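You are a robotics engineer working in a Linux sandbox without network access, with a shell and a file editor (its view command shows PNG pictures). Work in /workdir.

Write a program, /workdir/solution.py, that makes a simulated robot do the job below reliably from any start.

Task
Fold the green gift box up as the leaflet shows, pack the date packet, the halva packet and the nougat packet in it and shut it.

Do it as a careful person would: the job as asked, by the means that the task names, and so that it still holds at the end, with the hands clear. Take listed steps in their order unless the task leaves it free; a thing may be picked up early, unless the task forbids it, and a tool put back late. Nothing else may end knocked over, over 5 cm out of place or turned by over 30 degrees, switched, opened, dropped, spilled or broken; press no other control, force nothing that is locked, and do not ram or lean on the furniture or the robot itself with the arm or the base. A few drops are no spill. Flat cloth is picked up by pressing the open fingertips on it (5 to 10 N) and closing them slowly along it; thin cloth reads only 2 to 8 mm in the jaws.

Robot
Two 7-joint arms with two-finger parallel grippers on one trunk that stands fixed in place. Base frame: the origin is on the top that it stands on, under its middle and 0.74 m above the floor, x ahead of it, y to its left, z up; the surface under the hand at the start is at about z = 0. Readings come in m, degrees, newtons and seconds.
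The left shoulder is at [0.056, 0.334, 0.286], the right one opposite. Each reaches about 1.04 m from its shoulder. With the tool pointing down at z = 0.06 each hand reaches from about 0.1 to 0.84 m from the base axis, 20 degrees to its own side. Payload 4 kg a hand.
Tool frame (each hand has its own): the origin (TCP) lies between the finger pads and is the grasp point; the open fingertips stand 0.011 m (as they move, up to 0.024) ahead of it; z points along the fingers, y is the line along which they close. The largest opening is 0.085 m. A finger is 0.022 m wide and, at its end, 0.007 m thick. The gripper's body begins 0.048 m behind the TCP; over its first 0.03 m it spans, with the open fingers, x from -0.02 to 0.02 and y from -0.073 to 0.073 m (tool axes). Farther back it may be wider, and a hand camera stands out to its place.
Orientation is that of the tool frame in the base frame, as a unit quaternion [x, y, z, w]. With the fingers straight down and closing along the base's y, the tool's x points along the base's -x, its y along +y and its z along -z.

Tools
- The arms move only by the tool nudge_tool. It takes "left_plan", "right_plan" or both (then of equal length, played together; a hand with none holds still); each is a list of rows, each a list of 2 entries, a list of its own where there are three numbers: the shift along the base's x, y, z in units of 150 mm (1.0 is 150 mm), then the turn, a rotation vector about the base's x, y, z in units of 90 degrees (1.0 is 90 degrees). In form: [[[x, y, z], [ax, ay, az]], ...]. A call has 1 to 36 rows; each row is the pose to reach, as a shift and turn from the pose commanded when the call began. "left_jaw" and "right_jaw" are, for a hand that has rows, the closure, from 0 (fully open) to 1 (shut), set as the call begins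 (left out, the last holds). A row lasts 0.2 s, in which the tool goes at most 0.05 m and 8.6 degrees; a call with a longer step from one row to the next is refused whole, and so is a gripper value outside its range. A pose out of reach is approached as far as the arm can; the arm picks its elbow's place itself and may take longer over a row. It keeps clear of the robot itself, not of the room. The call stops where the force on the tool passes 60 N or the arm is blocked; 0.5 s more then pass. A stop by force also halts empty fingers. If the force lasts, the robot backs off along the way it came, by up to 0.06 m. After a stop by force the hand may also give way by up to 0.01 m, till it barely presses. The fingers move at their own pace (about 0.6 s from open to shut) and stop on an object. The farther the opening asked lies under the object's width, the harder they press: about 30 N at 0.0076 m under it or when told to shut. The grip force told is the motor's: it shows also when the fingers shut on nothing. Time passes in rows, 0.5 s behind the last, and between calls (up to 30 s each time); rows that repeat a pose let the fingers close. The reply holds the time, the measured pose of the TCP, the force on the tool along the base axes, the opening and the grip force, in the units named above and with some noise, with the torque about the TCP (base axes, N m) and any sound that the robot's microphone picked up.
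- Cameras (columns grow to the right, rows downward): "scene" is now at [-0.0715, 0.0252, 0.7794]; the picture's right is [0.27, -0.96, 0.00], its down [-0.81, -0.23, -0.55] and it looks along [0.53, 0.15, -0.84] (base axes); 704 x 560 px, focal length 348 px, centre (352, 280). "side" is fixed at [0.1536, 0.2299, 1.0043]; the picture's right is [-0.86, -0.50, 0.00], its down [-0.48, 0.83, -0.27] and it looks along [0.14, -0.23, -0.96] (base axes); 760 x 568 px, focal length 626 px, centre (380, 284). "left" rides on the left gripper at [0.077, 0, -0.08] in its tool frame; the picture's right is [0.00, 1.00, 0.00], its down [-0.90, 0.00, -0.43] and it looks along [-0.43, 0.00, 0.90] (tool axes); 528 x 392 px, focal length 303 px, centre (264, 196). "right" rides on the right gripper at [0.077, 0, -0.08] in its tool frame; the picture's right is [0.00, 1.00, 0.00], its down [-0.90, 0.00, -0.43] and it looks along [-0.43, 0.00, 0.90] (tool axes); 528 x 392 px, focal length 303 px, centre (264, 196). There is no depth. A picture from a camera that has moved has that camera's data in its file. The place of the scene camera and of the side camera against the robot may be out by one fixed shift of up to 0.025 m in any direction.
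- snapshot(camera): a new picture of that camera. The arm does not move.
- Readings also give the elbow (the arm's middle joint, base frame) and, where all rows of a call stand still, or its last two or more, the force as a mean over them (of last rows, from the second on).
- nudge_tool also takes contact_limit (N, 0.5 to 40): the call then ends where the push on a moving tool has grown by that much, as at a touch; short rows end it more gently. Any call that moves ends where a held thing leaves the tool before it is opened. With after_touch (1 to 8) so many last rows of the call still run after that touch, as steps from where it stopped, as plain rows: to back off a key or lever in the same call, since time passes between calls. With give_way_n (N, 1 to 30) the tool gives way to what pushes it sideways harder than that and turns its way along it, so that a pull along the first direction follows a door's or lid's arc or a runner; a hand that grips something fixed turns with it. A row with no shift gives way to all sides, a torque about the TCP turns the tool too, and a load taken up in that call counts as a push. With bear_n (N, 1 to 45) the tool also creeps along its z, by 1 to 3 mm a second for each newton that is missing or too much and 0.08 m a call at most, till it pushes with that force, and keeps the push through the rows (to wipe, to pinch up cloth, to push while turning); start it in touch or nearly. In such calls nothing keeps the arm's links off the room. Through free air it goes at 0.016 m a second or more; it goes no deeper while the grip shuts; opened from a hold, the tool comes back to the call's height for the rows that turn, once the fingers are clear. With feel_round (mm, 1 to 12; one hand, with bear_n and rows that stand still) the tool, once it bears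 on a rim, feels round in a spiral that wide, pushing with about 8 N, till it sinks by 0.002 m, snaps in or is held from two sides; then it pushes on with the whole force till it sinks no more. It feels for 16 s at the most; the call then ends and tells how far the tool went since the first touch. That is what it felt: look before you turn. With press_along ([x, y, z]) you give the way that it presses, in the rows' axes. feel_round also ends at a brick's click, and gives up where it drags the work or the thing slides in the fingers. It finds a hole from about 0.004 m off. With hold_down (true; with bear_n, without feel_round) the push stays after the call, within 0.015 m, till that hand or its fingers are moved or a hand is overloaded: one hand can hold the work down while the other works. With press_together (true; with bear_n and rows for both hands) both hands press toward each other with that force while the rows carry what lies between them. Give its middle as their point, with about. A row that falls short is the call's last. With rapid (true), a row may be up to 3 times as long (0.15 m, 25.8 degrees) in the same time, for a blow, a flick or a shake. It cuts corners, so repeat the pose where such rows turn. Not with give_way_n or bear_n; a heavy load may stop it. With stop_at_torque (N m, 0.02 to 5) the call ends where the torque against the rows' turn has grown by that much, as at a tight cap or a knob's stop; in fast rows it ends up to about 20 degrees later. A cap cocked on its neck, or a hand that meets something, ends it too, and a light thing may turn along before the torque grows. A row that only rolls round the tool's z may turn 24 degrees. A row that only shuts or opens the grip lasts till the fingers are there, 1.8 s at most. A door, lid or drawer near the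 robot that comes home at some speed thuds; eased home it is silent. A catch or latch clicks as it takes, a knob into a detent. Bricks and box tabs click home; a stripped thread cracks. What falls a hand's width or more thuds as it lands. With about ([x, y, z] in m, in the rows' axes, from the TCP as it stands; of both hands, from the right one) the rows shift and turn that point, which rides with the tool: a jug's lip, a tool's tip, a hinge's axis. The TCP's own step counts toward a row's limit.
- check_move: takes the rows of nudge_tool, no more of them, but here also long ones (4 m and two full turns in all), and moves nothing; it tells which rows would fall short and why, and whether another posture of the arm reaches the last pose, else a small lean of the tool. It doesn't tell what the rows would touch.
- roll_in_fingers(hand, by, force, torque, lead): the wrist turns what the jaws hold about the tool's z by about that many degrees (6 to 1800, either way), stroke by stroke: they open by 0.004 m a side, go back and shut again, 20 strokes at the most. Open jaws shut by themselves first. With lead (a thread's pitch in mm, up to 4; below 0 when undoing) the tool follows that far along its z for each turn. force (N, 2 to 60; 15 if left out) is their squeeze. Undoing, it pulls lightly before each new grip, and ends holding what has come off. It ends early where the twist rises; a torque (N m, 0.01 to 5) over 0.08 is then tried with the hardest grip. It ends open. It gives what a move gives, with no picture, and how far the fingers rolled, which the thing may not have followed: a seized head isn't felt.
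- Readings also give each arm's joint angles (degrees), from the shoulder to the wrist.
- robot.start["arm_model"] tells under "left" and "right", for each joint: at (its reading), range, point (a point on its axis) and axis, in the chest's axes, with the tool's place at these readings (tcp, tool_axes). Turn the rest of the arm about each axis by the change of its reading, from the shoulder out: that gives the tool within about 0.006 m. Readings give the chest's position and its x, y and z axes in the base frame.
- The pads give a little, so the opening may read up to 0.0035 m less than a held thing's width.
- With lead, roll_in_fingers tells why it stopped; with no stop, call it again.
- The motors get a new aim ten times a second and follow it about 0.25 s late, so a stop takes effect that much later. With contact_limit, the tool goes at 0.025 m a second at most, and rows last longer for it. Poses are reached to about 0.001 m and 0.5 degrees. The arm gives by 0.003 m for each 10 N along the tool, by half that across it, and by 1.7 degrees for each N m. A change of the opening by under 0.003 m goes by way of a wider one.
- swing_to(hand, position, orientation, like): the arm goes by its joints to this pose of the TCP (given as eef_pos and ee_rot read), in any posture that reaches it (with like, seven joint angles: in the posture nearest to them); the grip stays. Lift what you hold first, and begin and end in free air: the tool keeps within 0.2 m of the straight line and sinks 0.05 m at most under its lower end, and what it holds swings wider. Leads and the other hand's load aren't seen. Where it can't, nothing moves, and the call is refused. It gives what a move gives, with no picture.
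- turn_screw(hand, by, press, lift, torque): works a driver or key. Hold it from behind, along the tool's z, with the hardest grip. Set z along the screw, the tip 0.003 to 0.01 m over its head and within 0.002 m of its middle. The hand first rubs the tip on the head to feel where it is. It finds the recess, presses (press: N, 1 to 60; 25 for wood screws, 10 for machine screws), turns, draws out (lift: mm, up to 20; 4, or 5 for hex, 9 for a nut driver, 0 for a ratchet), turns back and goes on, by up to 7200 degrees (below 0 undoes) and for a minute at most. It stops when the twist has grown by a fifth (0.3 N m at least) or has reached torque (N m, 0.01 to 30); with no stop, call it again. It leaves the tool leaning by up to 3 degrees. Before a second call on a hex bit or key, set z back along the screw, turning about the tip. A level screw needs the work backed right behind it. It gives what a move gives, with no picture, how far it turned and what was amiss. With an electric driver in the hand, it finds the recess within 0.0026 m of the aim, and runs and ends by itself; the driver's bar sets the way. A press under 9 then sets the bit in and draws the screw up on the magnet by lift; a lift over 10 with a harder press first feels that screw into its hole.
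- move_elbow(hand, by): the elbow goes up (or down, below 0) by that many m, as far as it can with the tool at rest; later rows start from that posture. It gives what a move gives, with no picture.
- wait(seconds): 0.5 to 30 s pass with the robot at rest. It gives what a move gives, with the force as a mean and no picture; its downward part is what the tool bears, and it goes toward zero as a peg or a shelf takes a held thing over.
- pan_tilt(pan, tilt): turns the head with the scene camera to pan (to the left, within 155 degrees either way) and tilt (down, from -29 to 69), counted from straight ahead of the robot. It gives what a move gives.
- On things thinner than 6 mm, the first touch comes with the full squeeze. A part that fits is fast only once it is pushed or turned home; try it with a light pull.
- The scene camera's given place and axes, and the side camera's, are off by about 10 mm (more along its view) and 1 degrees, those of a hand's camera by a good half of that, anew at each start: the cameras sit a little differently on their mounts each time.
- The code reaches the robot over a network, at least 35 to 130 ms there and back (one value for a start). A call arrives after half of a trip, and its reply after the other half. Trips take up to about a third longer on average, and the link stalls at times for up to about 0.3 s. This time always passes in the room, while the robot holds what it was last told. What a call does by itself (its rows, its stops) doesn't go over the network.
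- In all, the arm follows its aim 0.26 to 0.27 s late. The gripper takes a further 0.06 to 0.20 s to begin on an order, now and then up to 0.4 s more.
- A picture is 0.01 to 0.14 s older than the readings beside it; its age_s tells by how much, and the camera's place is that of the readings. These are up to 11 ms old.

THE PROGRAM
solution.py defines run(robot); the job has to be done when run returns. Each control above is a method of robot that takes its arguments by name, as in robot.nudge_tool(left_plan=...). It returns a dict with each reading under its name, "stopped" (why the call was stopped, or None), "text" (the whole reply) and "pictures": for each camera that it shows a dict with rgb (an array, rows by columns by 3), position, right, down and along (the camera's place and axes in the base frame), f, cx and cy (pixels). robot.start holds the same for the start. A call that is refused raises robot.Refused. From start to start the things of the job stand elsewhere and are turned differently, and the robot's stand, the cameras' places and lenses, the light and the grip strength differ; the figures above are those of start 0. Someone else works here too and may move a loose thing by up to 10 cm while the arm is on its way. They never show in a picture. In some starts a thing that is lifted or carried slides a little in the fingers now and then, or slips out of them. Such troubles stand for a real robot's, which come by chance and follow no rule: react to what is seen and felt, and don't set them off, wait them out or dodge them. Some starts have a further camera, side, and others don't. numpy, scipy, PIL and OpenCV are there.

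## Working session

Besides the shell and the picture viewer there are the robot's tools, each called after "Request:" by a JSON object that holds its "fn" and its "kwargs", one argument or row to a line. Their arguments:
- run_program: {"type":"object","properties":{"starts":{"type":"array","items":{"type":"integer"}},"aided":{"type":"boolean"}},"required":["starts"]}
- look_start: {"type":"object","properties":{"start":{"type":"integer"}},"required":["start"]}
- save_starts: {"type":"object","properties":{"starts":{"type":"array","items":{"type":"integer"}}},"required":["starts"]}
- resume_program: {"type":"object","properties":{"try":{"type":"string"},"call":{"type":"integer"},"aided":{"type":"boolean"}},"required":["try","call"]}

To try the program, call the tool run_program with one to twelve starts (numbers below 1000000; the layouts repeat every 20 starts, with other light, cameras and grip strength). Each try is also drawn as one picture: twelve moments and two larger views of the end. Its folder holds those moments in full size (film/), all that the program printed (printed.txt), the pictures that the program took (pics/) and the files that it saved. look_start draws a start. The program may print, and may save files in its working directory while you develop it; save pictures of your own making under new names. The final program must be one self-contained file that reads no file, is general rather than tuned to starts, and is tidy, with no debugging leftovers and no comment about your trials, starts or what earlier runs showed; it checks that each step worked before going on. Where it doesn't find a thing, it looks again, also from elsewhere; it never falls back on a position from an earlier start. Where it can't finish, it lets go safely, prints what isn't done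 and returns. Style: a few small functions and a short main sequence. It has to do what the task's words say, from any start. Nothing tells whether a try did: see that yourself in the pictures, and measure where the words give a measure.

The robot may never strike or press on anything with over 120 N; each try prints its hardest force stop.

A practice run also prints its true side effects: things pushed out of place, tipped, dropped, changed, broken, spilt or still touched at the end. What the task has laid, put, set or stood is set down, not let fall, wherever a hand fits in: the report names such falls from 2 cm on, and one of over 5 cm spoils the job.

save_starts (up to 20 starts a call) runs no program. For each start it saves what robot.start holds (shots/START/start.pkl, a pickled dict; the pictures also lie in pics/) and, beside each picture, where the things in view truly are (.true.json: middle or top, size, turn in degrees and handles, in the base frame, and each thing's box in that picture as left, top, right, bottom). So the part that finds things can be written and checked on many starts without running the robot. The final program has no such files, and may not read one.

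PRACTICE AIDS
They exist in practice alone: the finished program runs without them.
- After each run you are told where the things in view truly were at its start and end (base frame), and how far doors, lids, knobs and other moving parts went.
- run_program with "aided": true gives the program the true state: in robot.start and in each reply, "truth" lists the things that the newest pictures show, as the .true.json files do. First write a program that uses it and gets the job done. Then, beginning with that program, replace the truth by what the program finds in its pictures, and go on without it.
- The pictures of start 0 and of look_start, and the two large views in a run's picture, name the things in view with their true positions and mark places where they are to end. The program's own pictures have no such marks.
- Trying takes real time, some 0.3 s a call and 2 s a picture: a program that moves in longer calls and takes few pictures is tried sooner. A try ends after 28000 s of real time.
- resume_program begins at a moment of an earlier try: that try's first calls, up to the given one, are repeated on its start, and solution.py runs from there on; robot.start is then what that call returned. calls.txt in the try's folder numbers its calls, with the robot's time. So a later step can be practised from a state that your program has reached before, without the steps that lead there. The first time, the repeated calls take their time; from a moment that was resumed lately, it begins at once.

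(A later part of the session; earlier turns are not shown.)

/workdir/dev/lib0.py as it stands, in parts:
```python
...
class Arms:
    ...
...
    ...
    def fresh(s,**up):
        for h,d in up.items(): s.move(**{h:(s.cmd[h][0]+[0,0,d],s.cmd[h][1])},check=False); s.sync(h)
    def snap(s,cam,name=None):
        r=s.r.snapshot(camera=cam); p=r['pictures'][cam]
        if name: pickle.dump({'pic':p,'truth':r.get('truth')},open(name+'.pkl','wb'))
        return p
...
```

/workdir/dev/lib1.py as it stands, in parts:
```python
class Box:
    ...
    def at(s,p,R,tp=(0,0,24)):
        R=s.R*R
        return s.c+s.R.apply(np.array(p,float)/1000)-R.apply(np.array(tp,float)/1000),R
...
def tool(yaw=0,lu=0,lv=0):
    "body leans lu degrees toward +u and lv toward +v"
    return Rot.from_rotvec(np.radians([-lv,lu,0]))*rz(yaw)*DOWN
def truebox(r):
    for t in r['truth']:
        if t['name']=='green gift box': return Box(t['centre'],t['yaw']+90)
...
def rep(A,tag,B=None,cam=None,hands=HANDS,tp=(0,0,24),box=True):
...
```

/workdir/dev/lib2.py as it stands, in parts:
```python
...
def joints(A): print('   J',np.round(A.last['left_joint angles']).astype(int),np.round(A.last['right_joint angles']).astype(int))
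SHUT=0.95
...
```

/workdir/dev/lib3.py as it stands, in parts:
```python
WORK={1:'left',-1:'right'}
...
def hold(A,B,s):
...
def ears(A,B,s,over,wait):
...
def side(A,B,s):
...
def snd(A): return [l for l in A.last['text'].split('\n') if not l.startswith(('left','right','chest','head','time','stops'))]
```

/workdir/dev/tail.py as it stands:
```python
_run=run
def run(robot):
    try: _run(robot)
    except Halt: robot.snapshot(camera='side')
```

```bash
cd /workdir; ls; ls dev runs; cat dev/mk.sh dev/lib0.py dev/lib1.py dev/lib2.py
```

```text
__pycache__
dev
pics
runs
shots
solution.py
start0
v
dev:
e1.py
e10.py
e11.py
e12.py
e13.py
e14.py
e15.py
e16.py
e17.py
e18.py
e2.py
e3.py
e4.py
e5.py
e6.py
e7.py
e8.py
e9.py
ear_plan.py
geo.py
lay.py
lib0.py
lib1.py
lib2.py
lib3.py
lib4.py
mk.sh
ortho.py
parts.py
tail.py

runs:
002_start0
003_start0
004_start0
005_start0
006_start0
007_start0
008_start0
009_start0
010_start0
011_start0
012_start0
013_start0
014_start0
015_start0
016_start0
017_start0
018_start0
019_start0
020_start0
021_start0
022_start0
023_start0
024_start0
025_start0
026_start0
027_start0
028_start0
#!/bin/sh
cd /workdir/dev; cat lib0.py lib1.py lib2.py "$@" tail.py > ../solution.py; python3 -m py_compile ../solution.py
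import re, numpy as np, cv2, pickle
from scipy.spatial.transform import Rotation as Rot
from PIL import Image
np.set_printoptions(precision=4, suppress=True, linewidth=160)
HANDS=('left','right')
DOWN=Rot.from_quat([0,1,0,0])
def rx(a): return Rot.from_euler('x',a,degrees=True)
def ry(a): return Rot.from_euler('y',a,degrees=True)
def rz(a): return Rot.from_euler('z',a,degrees=True)
class Arms:
    def __init__(s,robot):
        s.r=robot; s.last=robot.start; s.cmd={}
        for h in HANDS: s.sync(h)
    def sync(s,h): s.cmd[h]=s.pose(h)
    def pose(s,h): return np.array(s.last[h+'_eef_pos']),Rot.from_quat(s.last[h+'_ee_rot'])
    def force(s,h): return np.array(s.last[h+'_ft_force'])
    def move(s,left=None,right=None,jaw={},step=0.045,turn=8.0,check=True,**kw):
        ways={h:(w if isinstance(w,list) else [w]) for h,w in (('left',left),('right',right)) if w is not None}
        n=max(len(w) for w in ways.values())
        rows={h:[] for h in ways}; cur={h:s.cmd[h] for h in ways}
        for i in range(n):
            nxt={h:w[min(i,len(w)-1)] for h,w in ways.items()}
            k=max(max(np.linalg.norm(np.array(nxt[h][0])-cur[h][0])/step,np.degrees((nxt[h][1]*cur[h][1].inv()).magnitude())/turn) for h in ways)
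            k=max(1,int(np.ceil(k)))
            for h in ways:
                p0,r0=cur[h]; p1,r1=np.array(nxt[h][0],float),nxt[h][1]; rv=(r1*r0.inv()).as_rotvec()
                rows[h]+=[(p0+(p1-p0)*j/k,Rot.from_rotvec(rv*j/k)*r0) for j in range(1,k+1)]
                cur[h]=(p1,r1)
        N=len(next(iter(rows.values())))
        for a in range(0,N,36):
            args=dict(kw)
            for h in ways:
                p0,r0=s.cmd[h]
                args[h+'_plan']=[[((p-p0)/0.15).tolist(),((r*r0.inv()).as_rotvec()/(np.pi/2)).tolist()] for p,r in rows[h][a:a+36]]
                if h in jaw: args[h+'_jaw']=jaw[h]
            s.last=s.r.nudge_tool(**args)
            for h in ways: s.cmd[h]=rows[h][a:a+36][-1]
            if s.last['stopped']:
                why=s.last['stopped']
                for h in ways: s.sync(h)
                if 'held thing left' in why and check:
                    k=a+int(re.search(r'row (\d+)',why).group(1))-1
                    return s.move(**{h:rows[h][k:] for h in ways},**kw)
                if check: print('STOP',why[:90])
                if 'contact_limit' in kw or not check: return False
                raise Halt
            for h in ways:
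                e=np.linalg.norm(s.pose(h)[0]-s.cmd[h][0])*1000
                if check and e>4+0.9*np.linalg.norm(s.force(h)):
                    print('OFF',h,round(e),[l for l in s.last['text'].split('\n') if not l.startswith(('left_','right_','chest','head','time'))]); raise Halt
        return True
    def fresh(s,**up):
        for h,d in up.items(): s.move(**{h:(s.cmd[h][0]+[0,0,d],s.cmd[h][1])},check=False); s.sync(h)
    def snap(s,cam,name=None):
        r=s.r.snapshot(camera=cam); p=r['pictures'][cam]
        if name: pickle.dump({'pic':p,'truth':r.get('truth')},open(name+'.pkl','wb'))
        return p
class Halt(Exception): pass
class Box:
    def __init__(s,c,yaw): s.c=np.array([c[0],c[1],0.]); s.R=rz(yaw); s.yaw=yaw
    def at(s,p,R,tp=(0,0,24)):
        R=s.R*R
        return s.c+s.R.apply(np.array(p,float)/1000)-R.apply(np.array(tp,float)/1000),R
    def local(s,pose,tp=(0,0,24)):
        return s.R.inv().apply(pose[0]+pose[1].apply(np.array(tp,float)/1000)-s.c)*1000
def tool(yaw=0,lu=0,lv=0):
    "body leans lu degrees toward +u and lv toward +v"
    return Rot.from_rotvec(np.radians([-lv,lu,0]))*rz(yaw)*DOWN
def truebox(r):
    for t in r['truth']:
        if t['name']=='green gift box': return Box(t['centre'],t['yaw']+90)
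def angles(r):
    return {''.join(w[0] for w in t['name'][15:].split()):t['now'] for t in r['truth'] if 'now' in t}
PREV={}
def rep(A,tag,B=None,cam=None,hands=HANDS,tp=(0,0,24),box=True):
    r=A.r.snapshot(camera=cam) if cam else A.last
    s=' '.join('%s=%.0f'%(k,v) for k,v in sorted(angles(r).items()) if abs(v-PREV.get(k,0))>1.5); PREV.update({k:v for k,v in angles(r).items() if abs(v-PREV.get(k,0))>1.5})
    b=''.join('box %s %.0f t%.0f'%(np.round(B.R.inv().apply(t['centre']-B.c)*1000).astype(int),t['yaw']+90-B.yaw,t['tilt']) for t in r['truth'] if t['name']=='green gift box' and box)
    F=lambda h:A.last.get(h+'_mean force',A.force(h))
    fm=lambda v,n=1:','.join('%.*f'%(n,x) for x in v)
    f=lambda h:'%s(%s) F(%s)'%(h[0],fm(B.local(A.pose(h),tp)),fm(B.R.inv().apply(F(h))))
    print('%.0f'%A.last['time'],tag,'|',s,'|',b,*[f(h) for h in hands])
def sind(a): return np.sin(np.radians(a))
def cosd(a): return np.cos(np.radians(a))
def tipz(w): return np.sqrt(57.5**2-(w/2-5.5)**2)-33.1
def jaw(w): return float(np.clip(1-w/85,0,1))
def sub(B,u,v,yaw):
    c=B.c+B.R.apply([u/1000,v/1000,0]); return Box(c,B.yaw+yaw)
def two(F,a,b,w,y=0,lean=0,yaw=0):
    a=np.array(a,float); b=np.array(b,float); d=(a-b)/(w+7); m=(a+b)/2
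    T=rz(-np.degrees(np.arcsin(d[0])))*rx(np.degrees(np.arcsin(d[1])))*tool(yaw,-lean)
    return F.at([m[0],y,m[1]],T,(-11*cosd(yaw),0,tipz(w)))
def handover(F,L,w,y,yaw,n,h):
    e=-L; z=-0.5
    return [two(F,a,b,w,y,0,yaw) for a,b in [((e-5,z),(e-14,z)),((e+n,z),(e-5,z)),((e+n,h),(e-5,z)),((e+n,h),(e+n,z)),((e-3,h),(e+n+1,z)),((e-3,z),(e+n+1,z)),((e+n,z),(e+n,z))]]
def carry(F,L,a,s,n,w,y,lean,yaw):
    E=np.array([-L*cosd(a),L*sind(a)])-s*np.array([-sind(lean),cosd(lean)])+n*np.array([cosd(lean),0.5*sind(lean)])
    return two(F,E,E,w,y,lean,yaw)
def onface(a,r,off=1.5): return (-r*cosd(a)-off*sind(a),1.5+r*sind(a)-off*cosd(a))
def turn(F,p,yaw0,yaw1,lu=0,lv=0):
    return [F.at(p,tool(y,lu,lv)) for y in np.linspace(yaw0,yaw1,int(abs(yaw1-yaw0)/80)+2)]
def joints(A): print('   J',np.round(A.last['left_joint angles']).astype(int),np.round(A.last['right_joint angles']).astype(int))
SHUT=0.95
def press(A,h,F,p,T,tp=(0,0,24),n=30):
    A.move(**{h:[F.at([p[0],p[1],5],T,tp)]})
    A.move(**{h:[F.at([p[0],p[1],5],T,tp)]*6},bear_n=n,hold_down=True,press_along=[0,0,-1],check=False)
def stride(F,a,r0,r1,w,lean,yaw=0,lift=10):
    P=lambda r,o=0:np.array(onface(a,r,1.5+o))
    return [two(F,p,q,w,0,lean,yaw) for p,q in ((P(r0),P(r0,lift)),(P(r0),P(r1,lift)),(P(r0),P(r1)),(P(r0,lift),P(r1)),(P(r1,lift),P(r1)),(P(r1),P(r1)))]
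```

```bash
cd /workdir; cat dev/lib3.py dev/lib4.py dev/e16.py dev/e18.py dev/tail.py
```

```text
WORK={1:'left',-1:'right'}
def earpose(B,su,sv,phi,lu=0,lv=0,r=40,z=32):
    off=1.5+11*abs(cosd(phi))+7*abs(sind(phi))
    return B.at([su*(59-r*sind(phi)+off*cosd(phi)),sv*(95+r*cosd(phi)+off*sind(phi)),z],tool(0,lu,sv*lv))
def hold(A,B,s):
    h=WORK[-s]; H=tool(0,6,-s*15)
    A.move(**{h:[B.at([5,-s*45,110],H),B.at([5,-s*45,30],H)]},jaw={h:SHUT}); press(A,h,B,(5,-s*45),H)
def park(A,B,s):
    h=WORK[s]; p=B.local(A.pose(h))
    A.move(**{h:[B.at([p[0],p[1],110],B.R.inv()*A.cmd[h][1]),B.at([-20,s*200,130],tool(0))]})
def ears(A,B,s,over,wait):
    h=WORK[s]; R=lambda t:rep(A,t,B,hands=(h,))
    E=lambda su,phi,**k:earpose(B,su,s,phi,**k)
    A.move(**{h:[B.at([-95,s*135,100],tool(0)),B.at([-95,s*135,12],tool(0,-6))]},jaw={h:1})
    A.move(**{h:[E(-1,p,lu=lu,z=z) for p,lu,z in ((0,-6,14),(25,-6,18),(50,-6,24),(75,-3,30),(100,0,32),(125,0,32),(over[0],0,32))]},step=0.02); R('over'); A.last=A.r.wait(seconds=wait[0])
    A.move(**{h:[E(-1,p) for p in (120,95,70,50)]+[E(-1,50,z=90)]},step=0.03); R('free')
    T=tool(0,0,s*40)
    A.move(**{h:[B.at([20,s*185,80],T),B.at([95,s*180,55],T),B.at([95,s*142,22],T)]}); R('behind')
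    A.move(**{h:[E(1,p,lu=lu,lv=lv,r=r,z=z) for p,lu,lv,r,z in ((0,0,40,46,22),(25,0,38,44,24),(50,0,30,42,27),(75,-5,20,40,30),(100,-12,12,40,32),(125,-12,8,40,32),(over[1],-12,5,40,32))]},step=0.02); R('over'); A.last=A.r.wait(seconds=wait[1])
    A.move(**{h:[E(1,p,lu=-10,lv=lv) for p,lv in ((120,8),(95,14),(70,22))]+[B.at([20,s*140,90],tool(0,-10,s*20))]},step=0.03); R('free')
def rollpt(th,s_):
    return np.array([1+7*sind(th/2)+s_*sind(th)-1.5*cosd(th),59.5+7*cosd(th/2)+s_*cosd(th)+1.5*sind(th)])
def side(A,B,s):
    h=WORK[s]; R=lambda t:rep(A,t+' w%.1f'%(A.last[h+'_opening']*1000),B,hands=(h,))
    F=sub(B,0,s*98,-s*90); w=56; L=123; yaw=90+s*90; sg=-s
    M=lambda W,**k:A.move(**{h:W},**k)
    M([B.at([0,s*200,110],tool(45)),two(F,(-L-5,60),(-L-14,60),w,0,0,yaw),two(F,(-L-5,8),(-L-14,8),w,0,0,yaw)],jaw={h:jaw(w)})
    M(handover(F,L,w,0,yaw,5,10),step=0.008,turn=4); R('handover')
    M([carry(F,L,a,10,n,w,0,l,yaw) for a,l,n in ((8,4,5),(14,8,5),(22,12,5),(35,15,4),(50,15,3),(65,15,2))]+[two(F,onface(80,106),onface(80,106),w,0,15,yaw)],step=0.02); R('80')
    def I(p,t,y,lean,w=w,edge=1):
        T=tool(yaw-t,-lean); c=np.array([p[0]-edge*(11*cosd(t)+3.5*sind(t)),y,p[1]])
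        return F.at(c,T,(0,sg*(w/2+3.5),tipz(w)))
    M([I(onface(80,106),t,31.5*cosd(t),15) for t in (30,60,90)]); R('turned')
    M([I(rollpt(th,42),90,0,15) for th in (0,25,50,75)],step=0.015); R('75')
    M([I(rollpt(th,42),90,0,15) for th in (90,105)],step=0.015); R('105')
    for th,s_,lean in ((125,44,10),(145,46,6),(160,49,2)):
        p=rollpt(th,s_); w2=(p[0]+1.5)/cosd(lean)
        M([I(p,90,0,lean,w2,-1)]*2,jaw={h:jaw(w2)},step=0.01); R('%d'%th)
    for x,z,w2 in ((15,12,19),(10,10,15),(6,7,12),(5,4,11)):
        M([I((x,z),90,0,-6,w2,-1)]*3,jaw={h:jaw(w2)},step=0.01); R('x%d'%x); print(snd(A))
    M([F.at([5,0,12],tool(yaw-90))]*3,jaw={h:jaw(25)}); R('open')
    M([F.at([5,0,100],tool(yaw-90))]); R('up'); A.snap(h)
def snd(A): return [l for l in A.last['text'].split('\n') if not l.startswith(('left','right','chest','head','time','stops'))]
def crease(A,h,F,lean,goal,r=45,w=85):
    Q=lambda a:two(F,onface(a,r),onface(a,r),w,0,lean)
    A.move(**{h:[Q(a) for a in (110,130,goal)]},step=0.02); c=goal
    for i in range(5):
        x,_,z=F.local(A.pose(h),(-11,0,tipz(w))); a=np.degrees(np.arctan2(z-1.5,-x))+2
        if a>goal-1: break
        c=min(c+(goal-a)*1.4+1,195); A.move(**{h:[Q(c)]*2},step=0.01)
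    rep(A,'over %.0f c%.0f'%(a,c),F,hands=(h,)); A.last=A.r.wait(seconds=10); rep(A,'held',F,hands=(h,))
    A.move(**{h:[two(F,onface(a,r),onface(a,r),w,0,l) for a,l in ((150,lean),(130,lean),(110,lean+5),(90,lean+10),(70,lean+20))]},step=0.03)
def front(A,B):
    F=sub(B,-59,0,0); w=85; L=57.5; H=tool(180,12,0)
    A.move(left=[B.at([25,50,200],tool(90)),B.at([22,0,60],H)],right=two(F,(-L-25,60),(-L-25,60),w),jaw={'left':SHUT,'right':0})
    A.move(right=two(F,(-L-5,8),(-L-14,8),w))
    press(A,'left',B,(22,0),H)
    W=handover(F,L,w,0,0,6,7)+[carry(F,L,a,6+max(0,a-35)*.4,n,w,0,l,0) for a,l,n in((12,4,7),(18,8,7),(25,12,6),(35,15,5),(45,15,4),(55,15,3))]
    A.move(right=W+[two(F,onface(a,45),onface(a,45),w,0,20) for a in (75,92)],step=0.008,turn=4)
    crease(A,'right',F,20,149); A.move(right=two(F,(-35,90),(-35,90),w)); rep(A,'front',B,hands=())
def back(A,B):
    F=sub(B,59,0,180); w=85; L=223.5; H=tool(0)
    A.fresh(left=.03); A.move(left=[B.at([22,0,110],tool(180,12,0)),B.at([100,60,130],tool(180)),B.at([200,60,130],tool(90)),two(F,(-L-5,100),(-L-14,100),w,0,0,180)])
    A.move(right=[B.at([-28,0,100],H),B.at([-28,0,30],H)],left=two(F,(-L-5,8),(-L-14,8),w,0,0,180),jaw={'left':0,'right':SHUT})
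    press(A,'right',B,(-28,0),H)
    A.move(left=handover(F,L,w,0,180,4,14),step=0.008,turn=4)
    A.move(left=[carry(F,L,a,14,n,w,0,l,180) for a,l,n in ((7,4,3),(12,8,3),(18,12,3),(25,15,3),(35,15,2),(45,15,2),(55,15,1),(68,18,1))],step=0.025)
    E=onface(75,L-25)
    A.move(left=[two(F,E,E,0,0,20,180)],jaw={'left':SHUT})
    A.move(left=[F.at([E[0]-10,0,E[1]+3],tool(y,-20)) for y in (240,300,360)])
    Q=lambda a,r,w=85:two(F,onface(a,r),onface(a,r),w,0,25)
    A.move(left=Q(88,L-36,0)); A.move(left=[Q(88,L-36)]*3,jaw={'left':0})
    A.move(left=stride(F,88,L-36,155,w,25)+[Q(90,76)]+stride(F,90,76,45,w,25),step=0.025); rep(A,'stride',B,hands=())
    crease(A,'left',F,25,152)
    A.move(left=[F.at([-80,0,40],tool(0,-45)),F.at([-200,0,140],tool(0,-25))]); rep(A,'back',B,hands=())
    A.fresh(right=.03); A.move(right=B.at([-28,0,110],tool(0)),left=[B.at([250,200,150],tool(90)),B.at([80,230,150],tool(0))]); park(A,B,-1)
def ears(A,B,s,over=(156,160),wait=(3,3)):
    h=WORK[s]; R=lambda t:rep(A,t,B,hands=(h,))
    E=lambda su,phi,**k:earpose(B,su,s,phi,**k)
    A.move(**{h:[E(-1,-60,z=100),E(-1,-60,z=12,lu=-6)]},jaw={h:SHUT})
    A.move(**{h:[E(-1,p,lu=lu,z=z) for p,lu,z in ((-25,-8,12),(0,-8,12),(25,-8,15),(50,-6,22),(75,-3,30),(95,0,35),(115,4,30),(135,6,24),(over[0],8,18))]},step=0.02); R('over'); A.last=A.r.wait(seconds=wait[0])
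    A.move(**{h:[E(-1,p,z=z,lu=lu,lv=lv) for p,z,lu,lv in ((135,16,8,3),(115,14,4,10),(95,13,0,15),(65,13,0,10))]+[E(-1,55,z=90)]},step=0.03); R('free')
    T=tool(0,0,s*42)
    A.move(**{h:[B.at([20,s*185,80],T),B.at([112,s*175,50],T),B.at([112,s*130,20],T)]})
    A.move(**{h:[E(1,p,lu=lu,lv=lv,r=r,z=z) for p,lu,lv,r,z in ((-25,0,42,47,20),(0,0,42,46,18),(25,0,38,44,18),(50,0,30,42,23),(75,-3,18,40,30),(95,-5,8,40,35),(115,-8,3,40,30),(135,-8,0,40,24),(over[1],-8,0,40,18))]},step=0.02); R('over'); A.last=A.r.wait(seconds=wait[1])
    A.move(**{h:[E(1,p,lu=-6,lv=lv,z=z) for p,z,lv in ((135,16,0),(115,14,6),(95,13,15),(70,13,22))]+[B.at([20,s*140,90],tool(0,-10,s*20))]},step=0.03); R('free')
def run(robot):
    A=Arms(robot); B=truebox(robot.start)
    front(A,B); back(A,B)
    hold(A,B,-1); ears(A,B,-1); side(A,B,-1); A.snap('side')
def seat(A,B,s):
    h=WORK[s]; T=tool(0)
    A.move(**{h:[B.at([0,s*87,90],T),B.at([0,s*87,66],T)]},jaw={h:SHUT})
    for z in (60,57,54,50):
        A.move(**{h:[B.at([0,s*87,z],T)]*3},step=0.005); rep(A,'seat',B,hands=(h,)); print(snd(A))
    A.move(**{h:B.at([0,s*87,100],T)}); rep(A,'seated',B,hands=(h,))
def drag(A,h,B,C,w=75,n=6):
    T=tool(0); tp=(0,0,tipz(w))
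    A.move(**{h:[B.at([0,0,90],T,tp),B.at([0,0,5],T,tp)]},jaw={h:jaw(w)})
    A.move(**{h:[B.at([0,0,5],T,tp)]*5},bear_n=n,check=False); A.sync(h); z=B.local(A.pose(h),tp)[2]; rep(A,'bear',B,hands=(h,),tp=tp)
    A.move(**{h:C.at([0,0,z],T,tp)},step=0.012,turn=3,bear_n=n,check=False); rep(A,'dragged',C,hands=(h,),tp=tp)
    A.fresh(**{h:.03}); A.move(**{h:C.at([0,0,100],T,tp)})
def run(robot):
    A=Arms(robot); B=truebox(robot.start); A.fresh(left=.03); A.move(left=[B.at([10,40,110],tool(0,6,12)),B.at([80,230,150],tool(0))])
    seat(A,B,-1)
    C=Box(B.c+[0.04,-0.08,0],-18); drag(A,'right',B,C); A.snap('side'); B=truebox(A.last if 0 else robot.snapshot(camera='side')); rep(A,'now',C,hands=())
    hold(A,B,1); ears(A,B,1); side(A,B,1); seat(A,B,1); A.snap('side')
_run=run
def run(robot):
    try: _run(robot)
    except Halt: robot.snapshot(camera='side')
```

```bash
cd /workdir; cat dev/geo.py dev/lay.py dev/ear_plan.py dev/ortho.py
```

```text
"offline clearance model (mm, box frame)"
import numpy as np, cv2
from scipy.spatial.transform import Rotation as Rot
from scipy.spatial import cKDTree
def mir(p): return p+[(a,-b) for a,b in p[::-1]]
def fl(p,su=1,sv=1): return [(a*su,b*sv) for a,b in p]
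EAR=[(114.5,95),(112,125),(98,149),(66,149),(62,145),(62,95)]
P={'floor':(None,None,None,mir([(-59,98),(59,98)])),
 'fw':('floor',(-59,0),(0,1,0),mir([(-116.5,95),(-59,95)])),
 'bw':('floor',(59,0),(0,-1,0),mir([(59,95),(117,95)])),
 'l':('bw',(117,0),(0,-1,0),mir([(117,87),(231.5,87)])),
 'tf':('l',(231.5,0),(0,-1,0),mir([(231.5,82),(262,82),(276.6,76),(282.5,62)]))}
for s,c in((1,'l'),(-1,'r')):
    ax=(s,0,0)
    P[c+'fe']=('fw',(0,95*s),ax,fl(EAR,-1,s)); P[c+'be']=('bw',(0,95*s),ax,fl(EAR,1,s))
    P[c+'ow']=('floor',(0,98*s),ax,fl([(-60,98),(-60,156),(60,156),(60,98)],1,s))
    P[c+'wt']=(c+'ow',(0,156*s),ax,fl([(-56,156),(-56,163),(56,163),(56,156)],1,s))
    P[c+'iw']=(c+'wt',(0,163*s),ax,fl([(-56,163),(-53,218.5),(-42,218.5),(-42,221),(-21,221),(-21,218.5),(21,218.5),(21,221),(42,221),(42,218.5),(53,218.5),(56,163)],1,s))
    P[c+'lw']=('l',(0,87*s),ax,fl([(120,87),(123,100),(135,115),(167,135),(207,135),(223,87)],1,s))
def frames(ang):
    T={'floor':np.eye(4)}
    for k,(par,o,ax,_) in P.items():
        if par is None: continue
        M=np.eye(4); R=Rot.from_rotvec(np.array(ax)*np.radians(ang.get(k,0))).as_matrix(); o=np.array([*o,1.5])
        M[:3,:3]=R; M[:3,3]=o-R@o; T[k]=T[par]@M
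    return T
def pdist(q,poly):
    poly=np.array(poly,float); a=poly; b=np.roll(poly,-1,0); d=b-a
    t=np.clip(((q[:,None,:2]-a)*d).sum(2)/(d*d).sum(1),0,1)
    e=np.linalg.norm(q[:,None,:2]-a-t[...,None]*d,axis=2).min(1)
    c=((a[:,1]>q[:,1:2])!=(b[:,1]>q[:,1:2]))&(q[:,:1]<a[:,0]+(q[:,1:2]-a[:,1])*d[:,0]/np.where(d[:,1]==0,1e-9,d[:,1]))
    e[c.sum(1)%2==1]=0
    return np.hypot(e,q[:,2]-1.5)-1.5
def tipz(w): return np.sqrt(57.5**2-(w/2-5.5)**2)-33.1
def boxpts(x,y,z,h=3):
    g=[np.linspace(a,b,max(2,int(abs(b-a)/h)+1)) for a,b in(x,y,z)]; G=np.stack(np.meshgrid(*g,indexing='ij'),-1)
    m=np.zeros(G.shape[:3],bool); m[[0,-1]]=m[:,[0,-1]]=m[:,:,[0,-1]]=True
    return G[m]
def cyl(r,z0,z1,h=5):
    a=np.linspace(0,2*np.pi,int(2*np.pi*r/h),endpoint=False); z=np.linspace(z0,z1,int(abs(z1-z0)/h)+2)
    return np.array([(r*np.cos(t),r*np.sin(t),k) for t in a for k in z])
_c={}
def grip(w):
    w=round(w)
    if w in _c: return _c[w]
    t=tipz(w); h=w/2; K=61+12*w/85; G={}
    zs=np.array([t,t-24,t-37,t-50,-63,-80,-95]); ys=np.array([h+7,h+7,h+14,min(h+31,K),K,K,40])
    for s,n in((1,'+'),(-1,'-')):
        G['tip'+n]=boxpts((-11,11),(s*h,s*(h+7)),(t-24,t),2); L=[]
        for z in np.arange(t-24,-95,-2.5):
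            yo=np.interp(-z,-zs,ys); yi=h if z>t-37 else np.interp(-z,[37-t,72],[h,8]); x=11 if z>t-37 else 19.5
            L.append(boxpts((-x,x),(s*yi,s*yo),(z,z-.01)))
        G['link'+n]=np.vstack(L)
    G['base']=np.vstack([cyl(38,-66,-140),boxpts((-19.5,19.5),(-30,30),(-48,-66))]); G['wrist']=cyl(46,-140,-340,8); G['cam']=boxpts((40,100),(-46,46),(-52,-101),5)
    _c[w]=G; return G
def place(pose,w): return {k:pose[1].apply(v)+pose[0]*1000 for k,v in grip(w).items()}
def clear(pose,w,ang,lim=8,skip=()):
    T=frames(ang); out=[]
    for g,q in place(pose,w).items():
        if q[:,2].min()<lim and not g.startswith('tip'): out.append((q[:,2].min(),g,'table'))
        for k in P:
            if k in skip: continue
            l=(q-T[k][:3,3])@T[k][:3,:3]; l=l[abs(l[:,2]-1.5)<lim+2]
            if len(l):
                d=pdist(l,P[k][3]).min()
                if d<lim: out.append((d,g,k))
    return ' '.join('%s/%s %.0f'%(g,k,d) for d,g,k in sorted(out))
def apart(p1,w1,p2,w2):
    a=place(p1,w1); b=place(p2,w2)
    d=min((cKDTree(a[i]).query(b[j][::3])[0].min(),i,j) for i in a for j in b)
    return '%s/%s %.0f'%(d[1],d[2],d[0])
def draw(fn,scenes,sc=1.3):
    rows=[]
    for ang,hands in scenes:
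        T=frames(ang); ims=[]
        for ex,ey,o in (((0,-1,0),(0,0,-1),(.5,.92)),((1,0,0),(0,0,-1),(.5,.92)),((0,-1,0),(-1,0,0),(.5,.55))):
            im=np.full((400,520,3),255,np.uint8); f=lambda q:np.round(np.c_[q@ex*sc+520*o[0],q@ey*sc+400*o[1]]).astype(np.int32)
            for (pose,w),col in zip(hands,((200,120,120),(120,120,220))):
                for q in place(pose,w).values():
                    p=f(q); p=p[(p>=0).all(1)&(p<(520,400)).all(1)]; im[p[:,1],p[:,0]]=col
            for k in P: cv2.polylines(im,[f(np.c_[P[k][3],np.full(len(P[k][3]),1.5)]@T[k][:3,:3].T+T[k][:3,3])],True,(0,120,0),1)
            ims.append(im)
        rows.append(np.hstack(ims))
    cv2.imwrite(fn,np.vstack(rows))
import json,glob,numpy as np
def layouts():
    L=[]
    for n in range(20):
        T={}
        for f in sorted(glob.glob(f'/workdir/shots/{n}/pics/*.true.json')):
            d=json.load(open(f)); d=d if isinstance(d,list) else d['things']
            for t in d:
                if 'centre' in t: T[t['name']+('' if t['name'].startswith(('green gift','date','halva','nougat','box l')) else str(t['centre']))]=t
        L.append(T)
    return L
if __name__=='__main__':
  for n,T in enumerate(layouts()):
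    b=T['green gift box']; c=np.array(b['centre'][:2]); a=np.radians(b['yaw']+90); R=np.array([[np.cos(a),np.sin(a)],[-np.sin(a),np.cos(a)]])
    f=lambda k:'%4d,%4d'%tuple(R@(np.array(T[k]['centre'][:2])-c)*1000) if k in T else '    ?    '
    bar=[t for k,t in T.items() if k.startswith('wooden h')]
    print('%2d (%.3f %.3f %3d)'%(n,*c,b['yaw']+90),'d',f('date packet'),'h',f('halva packet'),'n',f('nougat packet'),'leaf',T['box leaflet']['centre'][:2] if 'box leaflet' in T else '', 'bar',bar[0]['centre'][:2] if bar else '')
exec(open('lib0.py').read()+open('lib1.py').read()+open('lib2.py').read())
from geo import clear,apart,draw
B=Box((0,0),0)
def ear(B,su,sv,phi,lam,out=0,r=42,z=10):
    off=1.5+11*abs(cosd(phi))+9*abs(sind(phi))
    return B.at([su*(59-r*sind(phi)+off*cosd(phi)),sv*(95+r*cosd(phi)+off*sind(phi)),z],tool(0,lam*su*cosd(phi),sv*max(out,lam*sind(phi))))
st=dict(fw=90,bw=88,l=-38)
H=B.at([10,-30,3],tool(0,6,-12))
for name,su,path in(('lfe',-1,[(-55,14,0,10),(-25,14,0,10),(0,14,0,10),(25,14,0,11),(50,18,0,13),(75,24,0,13),(100,24,0,11),(125,22,0,10),(148,20,0,10)]),
   ('lbe',1,[(-50,0,42,20),(-25,0,42,20),(0,0,42,18),(25,0,40,16),(50,0,35,14),(75,24,28,13),(100,24,0,11),(125,22,0,10),(148,20,0,10)])):
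  print(name)
  for phi,lam,out,z in path:
    p=ear(B,su,1,phi,lam,out,z=z,r=47 if su>0 and phi<30 else 42); print('  ',phi,clear(p,4,{**st,name:max(phi,-35),**({'lfe':85} if su>0 else {'lbe':-35})},7),'|',apart(p,4,H,4))
import pickle,numpy as np,cv2,json,sys
def ortho(p,c,a,z,u0,u1,v0,v1,s):
    U,V=np.meshgrid(np.arange(u1,u0,-1/s),np.arange(v1,v0,-1/s),indexing='ij')
    X=np.stack([c[0]+(U*np.cos(a)-V*np.sin(a))/1000,c[1]+(U*np.sin(a)+V*np.cos(a))/1000,np.full_like(U,z)],-1)-p['position']
    d=X@p['along']
    return cv2.remap(p['rgb'],(p['cx']-.5+p['f']*(X@p['right'])/d).astype('f4'),(p['cy']-.5+p['f']*(X@p['down'])/d).astype('f4'),cv2.INTER_CUBIC)
if __name__=='__main__':
    s=pickle.load(open('shots/0/start.pkl','rb'))
    im=ortho(s['pictures']['side'],[.296,.107],np.radians(-3),.003,-140,310,-240,240,3)
    for k in range(-240,241,20):
        x=int((240-k)*3); cv2.line(im,(x,0),(x,8),(255,0,0)); cv2.putText(im,str(k),(x-14,20),0,.4,(255,0,0))
    for k in range(-140,311,20):
        y=int((310-k)*3); cv2.line(im,(0,y),(8,y),(255,0,0)); cv2.putText(im,str(k),(10,y+4),0,.4,(255,0,0))
    cv2.imwrite('v/ortho.png',im[...,::-1])
```

View /workdir/start0/pics/000_side.png

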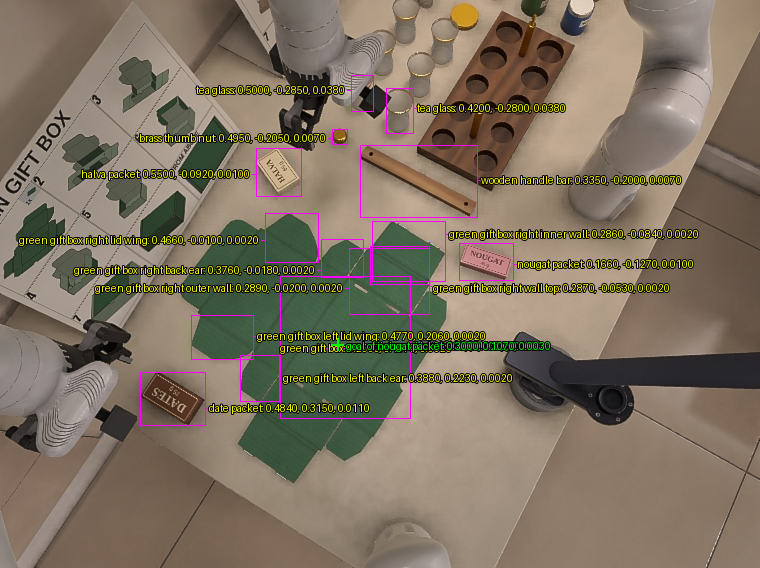

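```bash
cd /workdir; ls runs/028_start0 runs/028_start0/pics runs/028_start0/film; cat runs/028_start0/printed.txt; cat runs/028_start0/calls.txt | cut -c1-150 | tail -30; cat runs/027_start0/printed.txt; python3 dev/lay.py
```

```text
runs/028_start0:
calls.txt
film
film.png
pics
printed.txt
solution.py

runs/028_start0/film:
00_0s.png
01_16s.png
02_40s.png
03_58s.png
04_79s.png
05_90s.png
06_97s.png
07_108s.png
08_124s.png
09_139s.png
10_155s.png
11_170s.png

runs/028_start0/pics:
094_side.json
094_side.png
095_side.json
095_side.png
097_side.json
097_side.png
155 seat | bw=84 fw=87 l=-37 lbe=-30 rbe=90 rfe=90 riw=98 row=90 rwt=81 | box [-1  0  2] 0 t0 r(0.4,-86.5,61.8) F(-0.1,-0.4,4.1)
['heard: click, click']
157 seat |  | box [-1  0  2] 0 t0 r(0.3,-85.4,61.3) F(0.7,-0.5,9.5)
[]
158 seat | riw=96 rwt=83 | box [-1  0  2] 0 t0 r(0.3,-85.2,60.3) F(-0.8,-1.0,14.0)
[]
159 seat | riw=91 rwt=89 | box [-1  0  2] 0 t0 r(0.2,-85.0,59.2) F(-2.8,-2.9,20.4)
[]
160 seated |  | box [-1  0  2] 0 t0 r(-0.0,-86.4,99.2) F(0.2,0.7,0.6)
163 bear | lfe=-32 | box [-1  0  2] 0 t0 r(-1.0,-1.2,2.5) F(-0.4,-1.2,4.8)
165 dragged | l=-40 | box [-15  18   2] 10 t0 r(-0.9,0.9,2.7) F(-1.7,0.6,7.7)
167 now |  | box [-14  15   2] 10 t0
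OFF right 5 ["right joints allow a turn about the tool's z of: [360.0, -110.0]"]
47 133.9 s nudge_tool
48 136.1 s nudge_tool
49 137.2 s nudge_tool
50 139.0 s nudge_tool
51 140.2 s nudge_tool
52 141.2 s nudge_tool
53 142.6 s nudge_tool
54 143.8 s nudge_tool
55 145.6 s nudge_tool
56 146.4 s nudge_tool
57 147.6 s nudge_tool
58 148.8 s nudge_tool
59 149.9 s nudge_tool
60 150.7 s nudge_tool
61 152.9 s nudge_tool
62 153.9 s nudge_tool
63 155.4 s nudge_tool
64 156.6 s nudge_tool
65 157.8 s nudge_tool
66 159.1 s nudge_tool
67 160.1 s nudge_tool
68 161.5 s nudge_tool
69 163.2 s nudge_tool
70 165.4 s nudge_tool
71 166.2 s nudge_tool
72 167.2 s nudge_tool
73 167.4 s snapshot
74 167.5 s snapshot
75 169.3 s nudge_tool
76 169.4 s snapshot
18 over 149 c161 | fw=148 lfe=-28 rfe=-28 | box [59  0  2] 0 t0 r(31.7,0.6,9.3) F(-9.3,-4.5,17.1)
28 held | fw=156 lfe=-61 rfe=-61 | box [60  0  2] 0 t0 r(34.6,0.7,4.6) F(-5.0,-1.4,8.3)
32 front | fw=92 lfe=-33 rfe=-33 | box [1 0 2] 0 t0
66 stride | bw=88 l=3 | box [0 2 2] 0 t0
70 over 155 c181 | bw=151 l=-72 lbe=-41 rbe=-41 | box [59 -2  2] -180 t0 l(31.3,0.8,3.3) F(-10.6,-3.1,37.6)
80 held | bw=154 l=-75 lbe=-55 rbe=-55 | box [59 -2  2] -180 t0 l(32.5,0.4,1.7) F(-9.9,-2.9,34.3)
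85 back | bw=86 l=-38 lbe=-29 rbe=-29 | box [0 2 2] 0 t0
104 over | fw=90 rfe=156 | box [0 1 2] 0 t0 r(-29.3,-63.6,17.9) F(0.2,-0.3,0.0)
110 free | fw=88 rfe=88 | box [0 1 2] 0 t0 r(-33.8,-129.9,90.4) F(0.2,0.5,-0.8)
116 over | bw=82 rbe=150 | box [0 1 2] 0 t0 r(28.5,-65.4,21.6) F(-6.5,-10.7,7.8)
122 free | rbe=86 | box [0 1 2] 0 t0 r(20.2,-140.1,90.3) F(-0.5,0.3,0.1)
130 handover w56.7 | riw=4 rwt=4 | box [0 0 2] 0 t0 r(0.3,-231.9,-4.4) F(0.5,-7.5,3.1)
132 80 w56.5 | riw=7 row=74 rwt=8 | box [0 0 2] 0 t0 r(-0.1,-127.3,98.3) F(-0.8,-1.2,1.1)
136 turned w56.5 | riw=4 row=78 rwt=5 | box [0 0 2] 0 t0 r(0.9,-151.2,93.0) F(0.0,-0.8,0.5)
138 75 w56.5 | rbe=90 rfe=90 riw=14 row=90 rwt=55 | box [0 0 2] 0 t0 r(1.1,-85.6,65.9) F(-0.0,-1.0,1.5)
139 105 w56.8 | riw=39 rwt=65 | box [0 0 2] 0 t0 r(1.2,-83.2,42.8) F(0.7,0.3,3.9)
140 125 w47.1 | riw=51 rwt=70 | box [0 0 2] 0 t0 r(-0.2,-76.3,32.5) F(0.7,-0.6,1.4)
141 145 w37.1 | riw=63 rwt=78 | box [0 0 2] 0 t0 r(-0.3,-80.8,22.0) F(-1.1,0.1,1.6)
142 160 w28.0 | bw=84 riw=71 rwt=86 | box [0 0 2] 0 t0 r(0.3,-85.9,15.4) F(0.1,-0.6,2.9)
144 x15 w22.2 | riw=91 rwt=77 | box [0 0 2] 0 t0 r(0.4,-91.6,15.9) F(0.1,0.1,3.7)
[]
146 x10 w18.3 | rfe=92 riw=102 rwt=70 | box [0 0 2] 0 t0 r(0.4,-93.7,15.6) F(-1.0,0.1,8.6)
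[]
148 x6 w13.1 | rfe=90 rwt=77 | box [0 0 2] 0 t0 r(-0.1,-97.2,9.7) F(-0.7,-0.3,2.9)
[]
150 x5 w12.3 |  | box [0 0 2] 0 t0 r(0.2,-97.1,8.0) F(-1.1,0.3,5.2)
[]
151 open w24.8 |  | box [ 0 -1  2] 0 t0 r(0.7,-92.7,12.7) F(0.2,-0.1,-0.0)
152 up w25.2 |  | box [ 0 -1  2] 0 t0 r(0.7,-92.4,100.4) F(-0.2,-0.8,-0.4)
 0 (0.296 0.107  -3) d  176, 217 h  264,-185 n -117,-240 leaf  bar [0.335, -0.2]
 1 (0.323 0.088 -15) d  100, 280 h  278,-136 n -123,-223 leaf  bar [0.335, -0.2]
 2 (0.288 0.086  -1) d  255, 230 h  161,-187 n -193,-230 leaf  bar [0.335, -0.2]
 3 (0.285 0.133   8) d  236, 171 h  131,-227 n -187,-202 leaf [0.7, 0.107] bar [0.335, -0.2]
 4 (0.302 0.065  26) d  346,  70 h   69,-243 n -189,  63 leaf  bar [0.335, -0.2]
 5 (0.334 0.067   9) d  273, 210 h  177,-213 n -180, -98 leaf [0.717, 0.12] bar 
 6 (0.326 0.113   2) d  133, 205 h  211,-227 n -220, -84 leaf  bar [0.335, -0.2]
 7 (0.347 0.102  32) d  301, 133 h  104,-234 n -210, 131 leaf  bar 
 8 (0.302 0.120 -17) d  185, 277 h  255,-185 n   77,-245 leaf  bar [0.335, -0.2]
 9 (0.291 0.194  18) d  260, 143 h -232, -41 n  -88,-223 leaf  bar [0.335, -0.1]
10 (0.250 0.214 -20) d  208, 256 h  242,-188 n   -3,-274 leaf  bar 
11 (0.312 0.048   3) d  152, 275 h  122,-168 n -249,-151 leaf  bar [0.335, -0.2]
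12 (0.315 0.125   1) d  222, 163 h  197,-259 n -205,-139 leaf  bar 
13 (0.352 0.124  33) d  301, 157 h  115,-195 n -253,  90 leaf  bar [0.335, -0.1]
14 (0.325 0.358 -26) d  152, 265 h  232,-202 n -158,-269 leaf  bar [0.335, 0.0]
15 (0.278 0.127  27) d  334,  19 h   62,-285 n -223,-155 leaf [0.701, 0.033] bar 
16 (0.297 0.141  -9) d  149, 206 h  207,-238 n -123,-241 leaf  bar [0.335, -0.2]
17 (0.266 0.274 -24) d  104, 217 h  283,-156 n   79,-313 leaf  bar [0.285, -0.1]
18 (0.262 0.147  28) d  308,  97 h  123,-243 n   57,-293 leaf  bar [0.335, -0.15]
19 (0.325 0.076 -11) d  148, 277 h  246,-150 n -184,-239 leaf  bar [0.335, -0.2]
```

```bash
cd /workdir/dev; cat > lib5.py <<'E'
def seat(A,B,s):
    h=WORK[s]; T=tool(0)
    A.move(**{h:[B.at([0,s*87,90],T),B.at([0,s*87,66],T)]},jaw={h:SHUT})
    for z in (59,50):
        A.move(**{h:[B.at([0,s*87,z],T)]*3},step=0.005); rep(A,'seat',B,hands=(h,)); print(snd(A))
    A.move(**{h:B.at([0,s*87,100],T)}); rep(A,'seated',B,hands=(h,))
E
cat > e19.py <<'E'
def run(robot):
    A=Arms(robot); B=truebox(robot.snapshot(camera='side')); A.fresh(left=.01,right=.01); print(B.c,B.yaw)
    hold(A,B,1); rep(A,'hold',B); ears(A,B,1); joints(A); side(A,B,1); seat(A,B,1); A.snap('side')
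E
./mk.sh lib3.py lib4.py lib5.py e19.py
```

```text
(no output)
```

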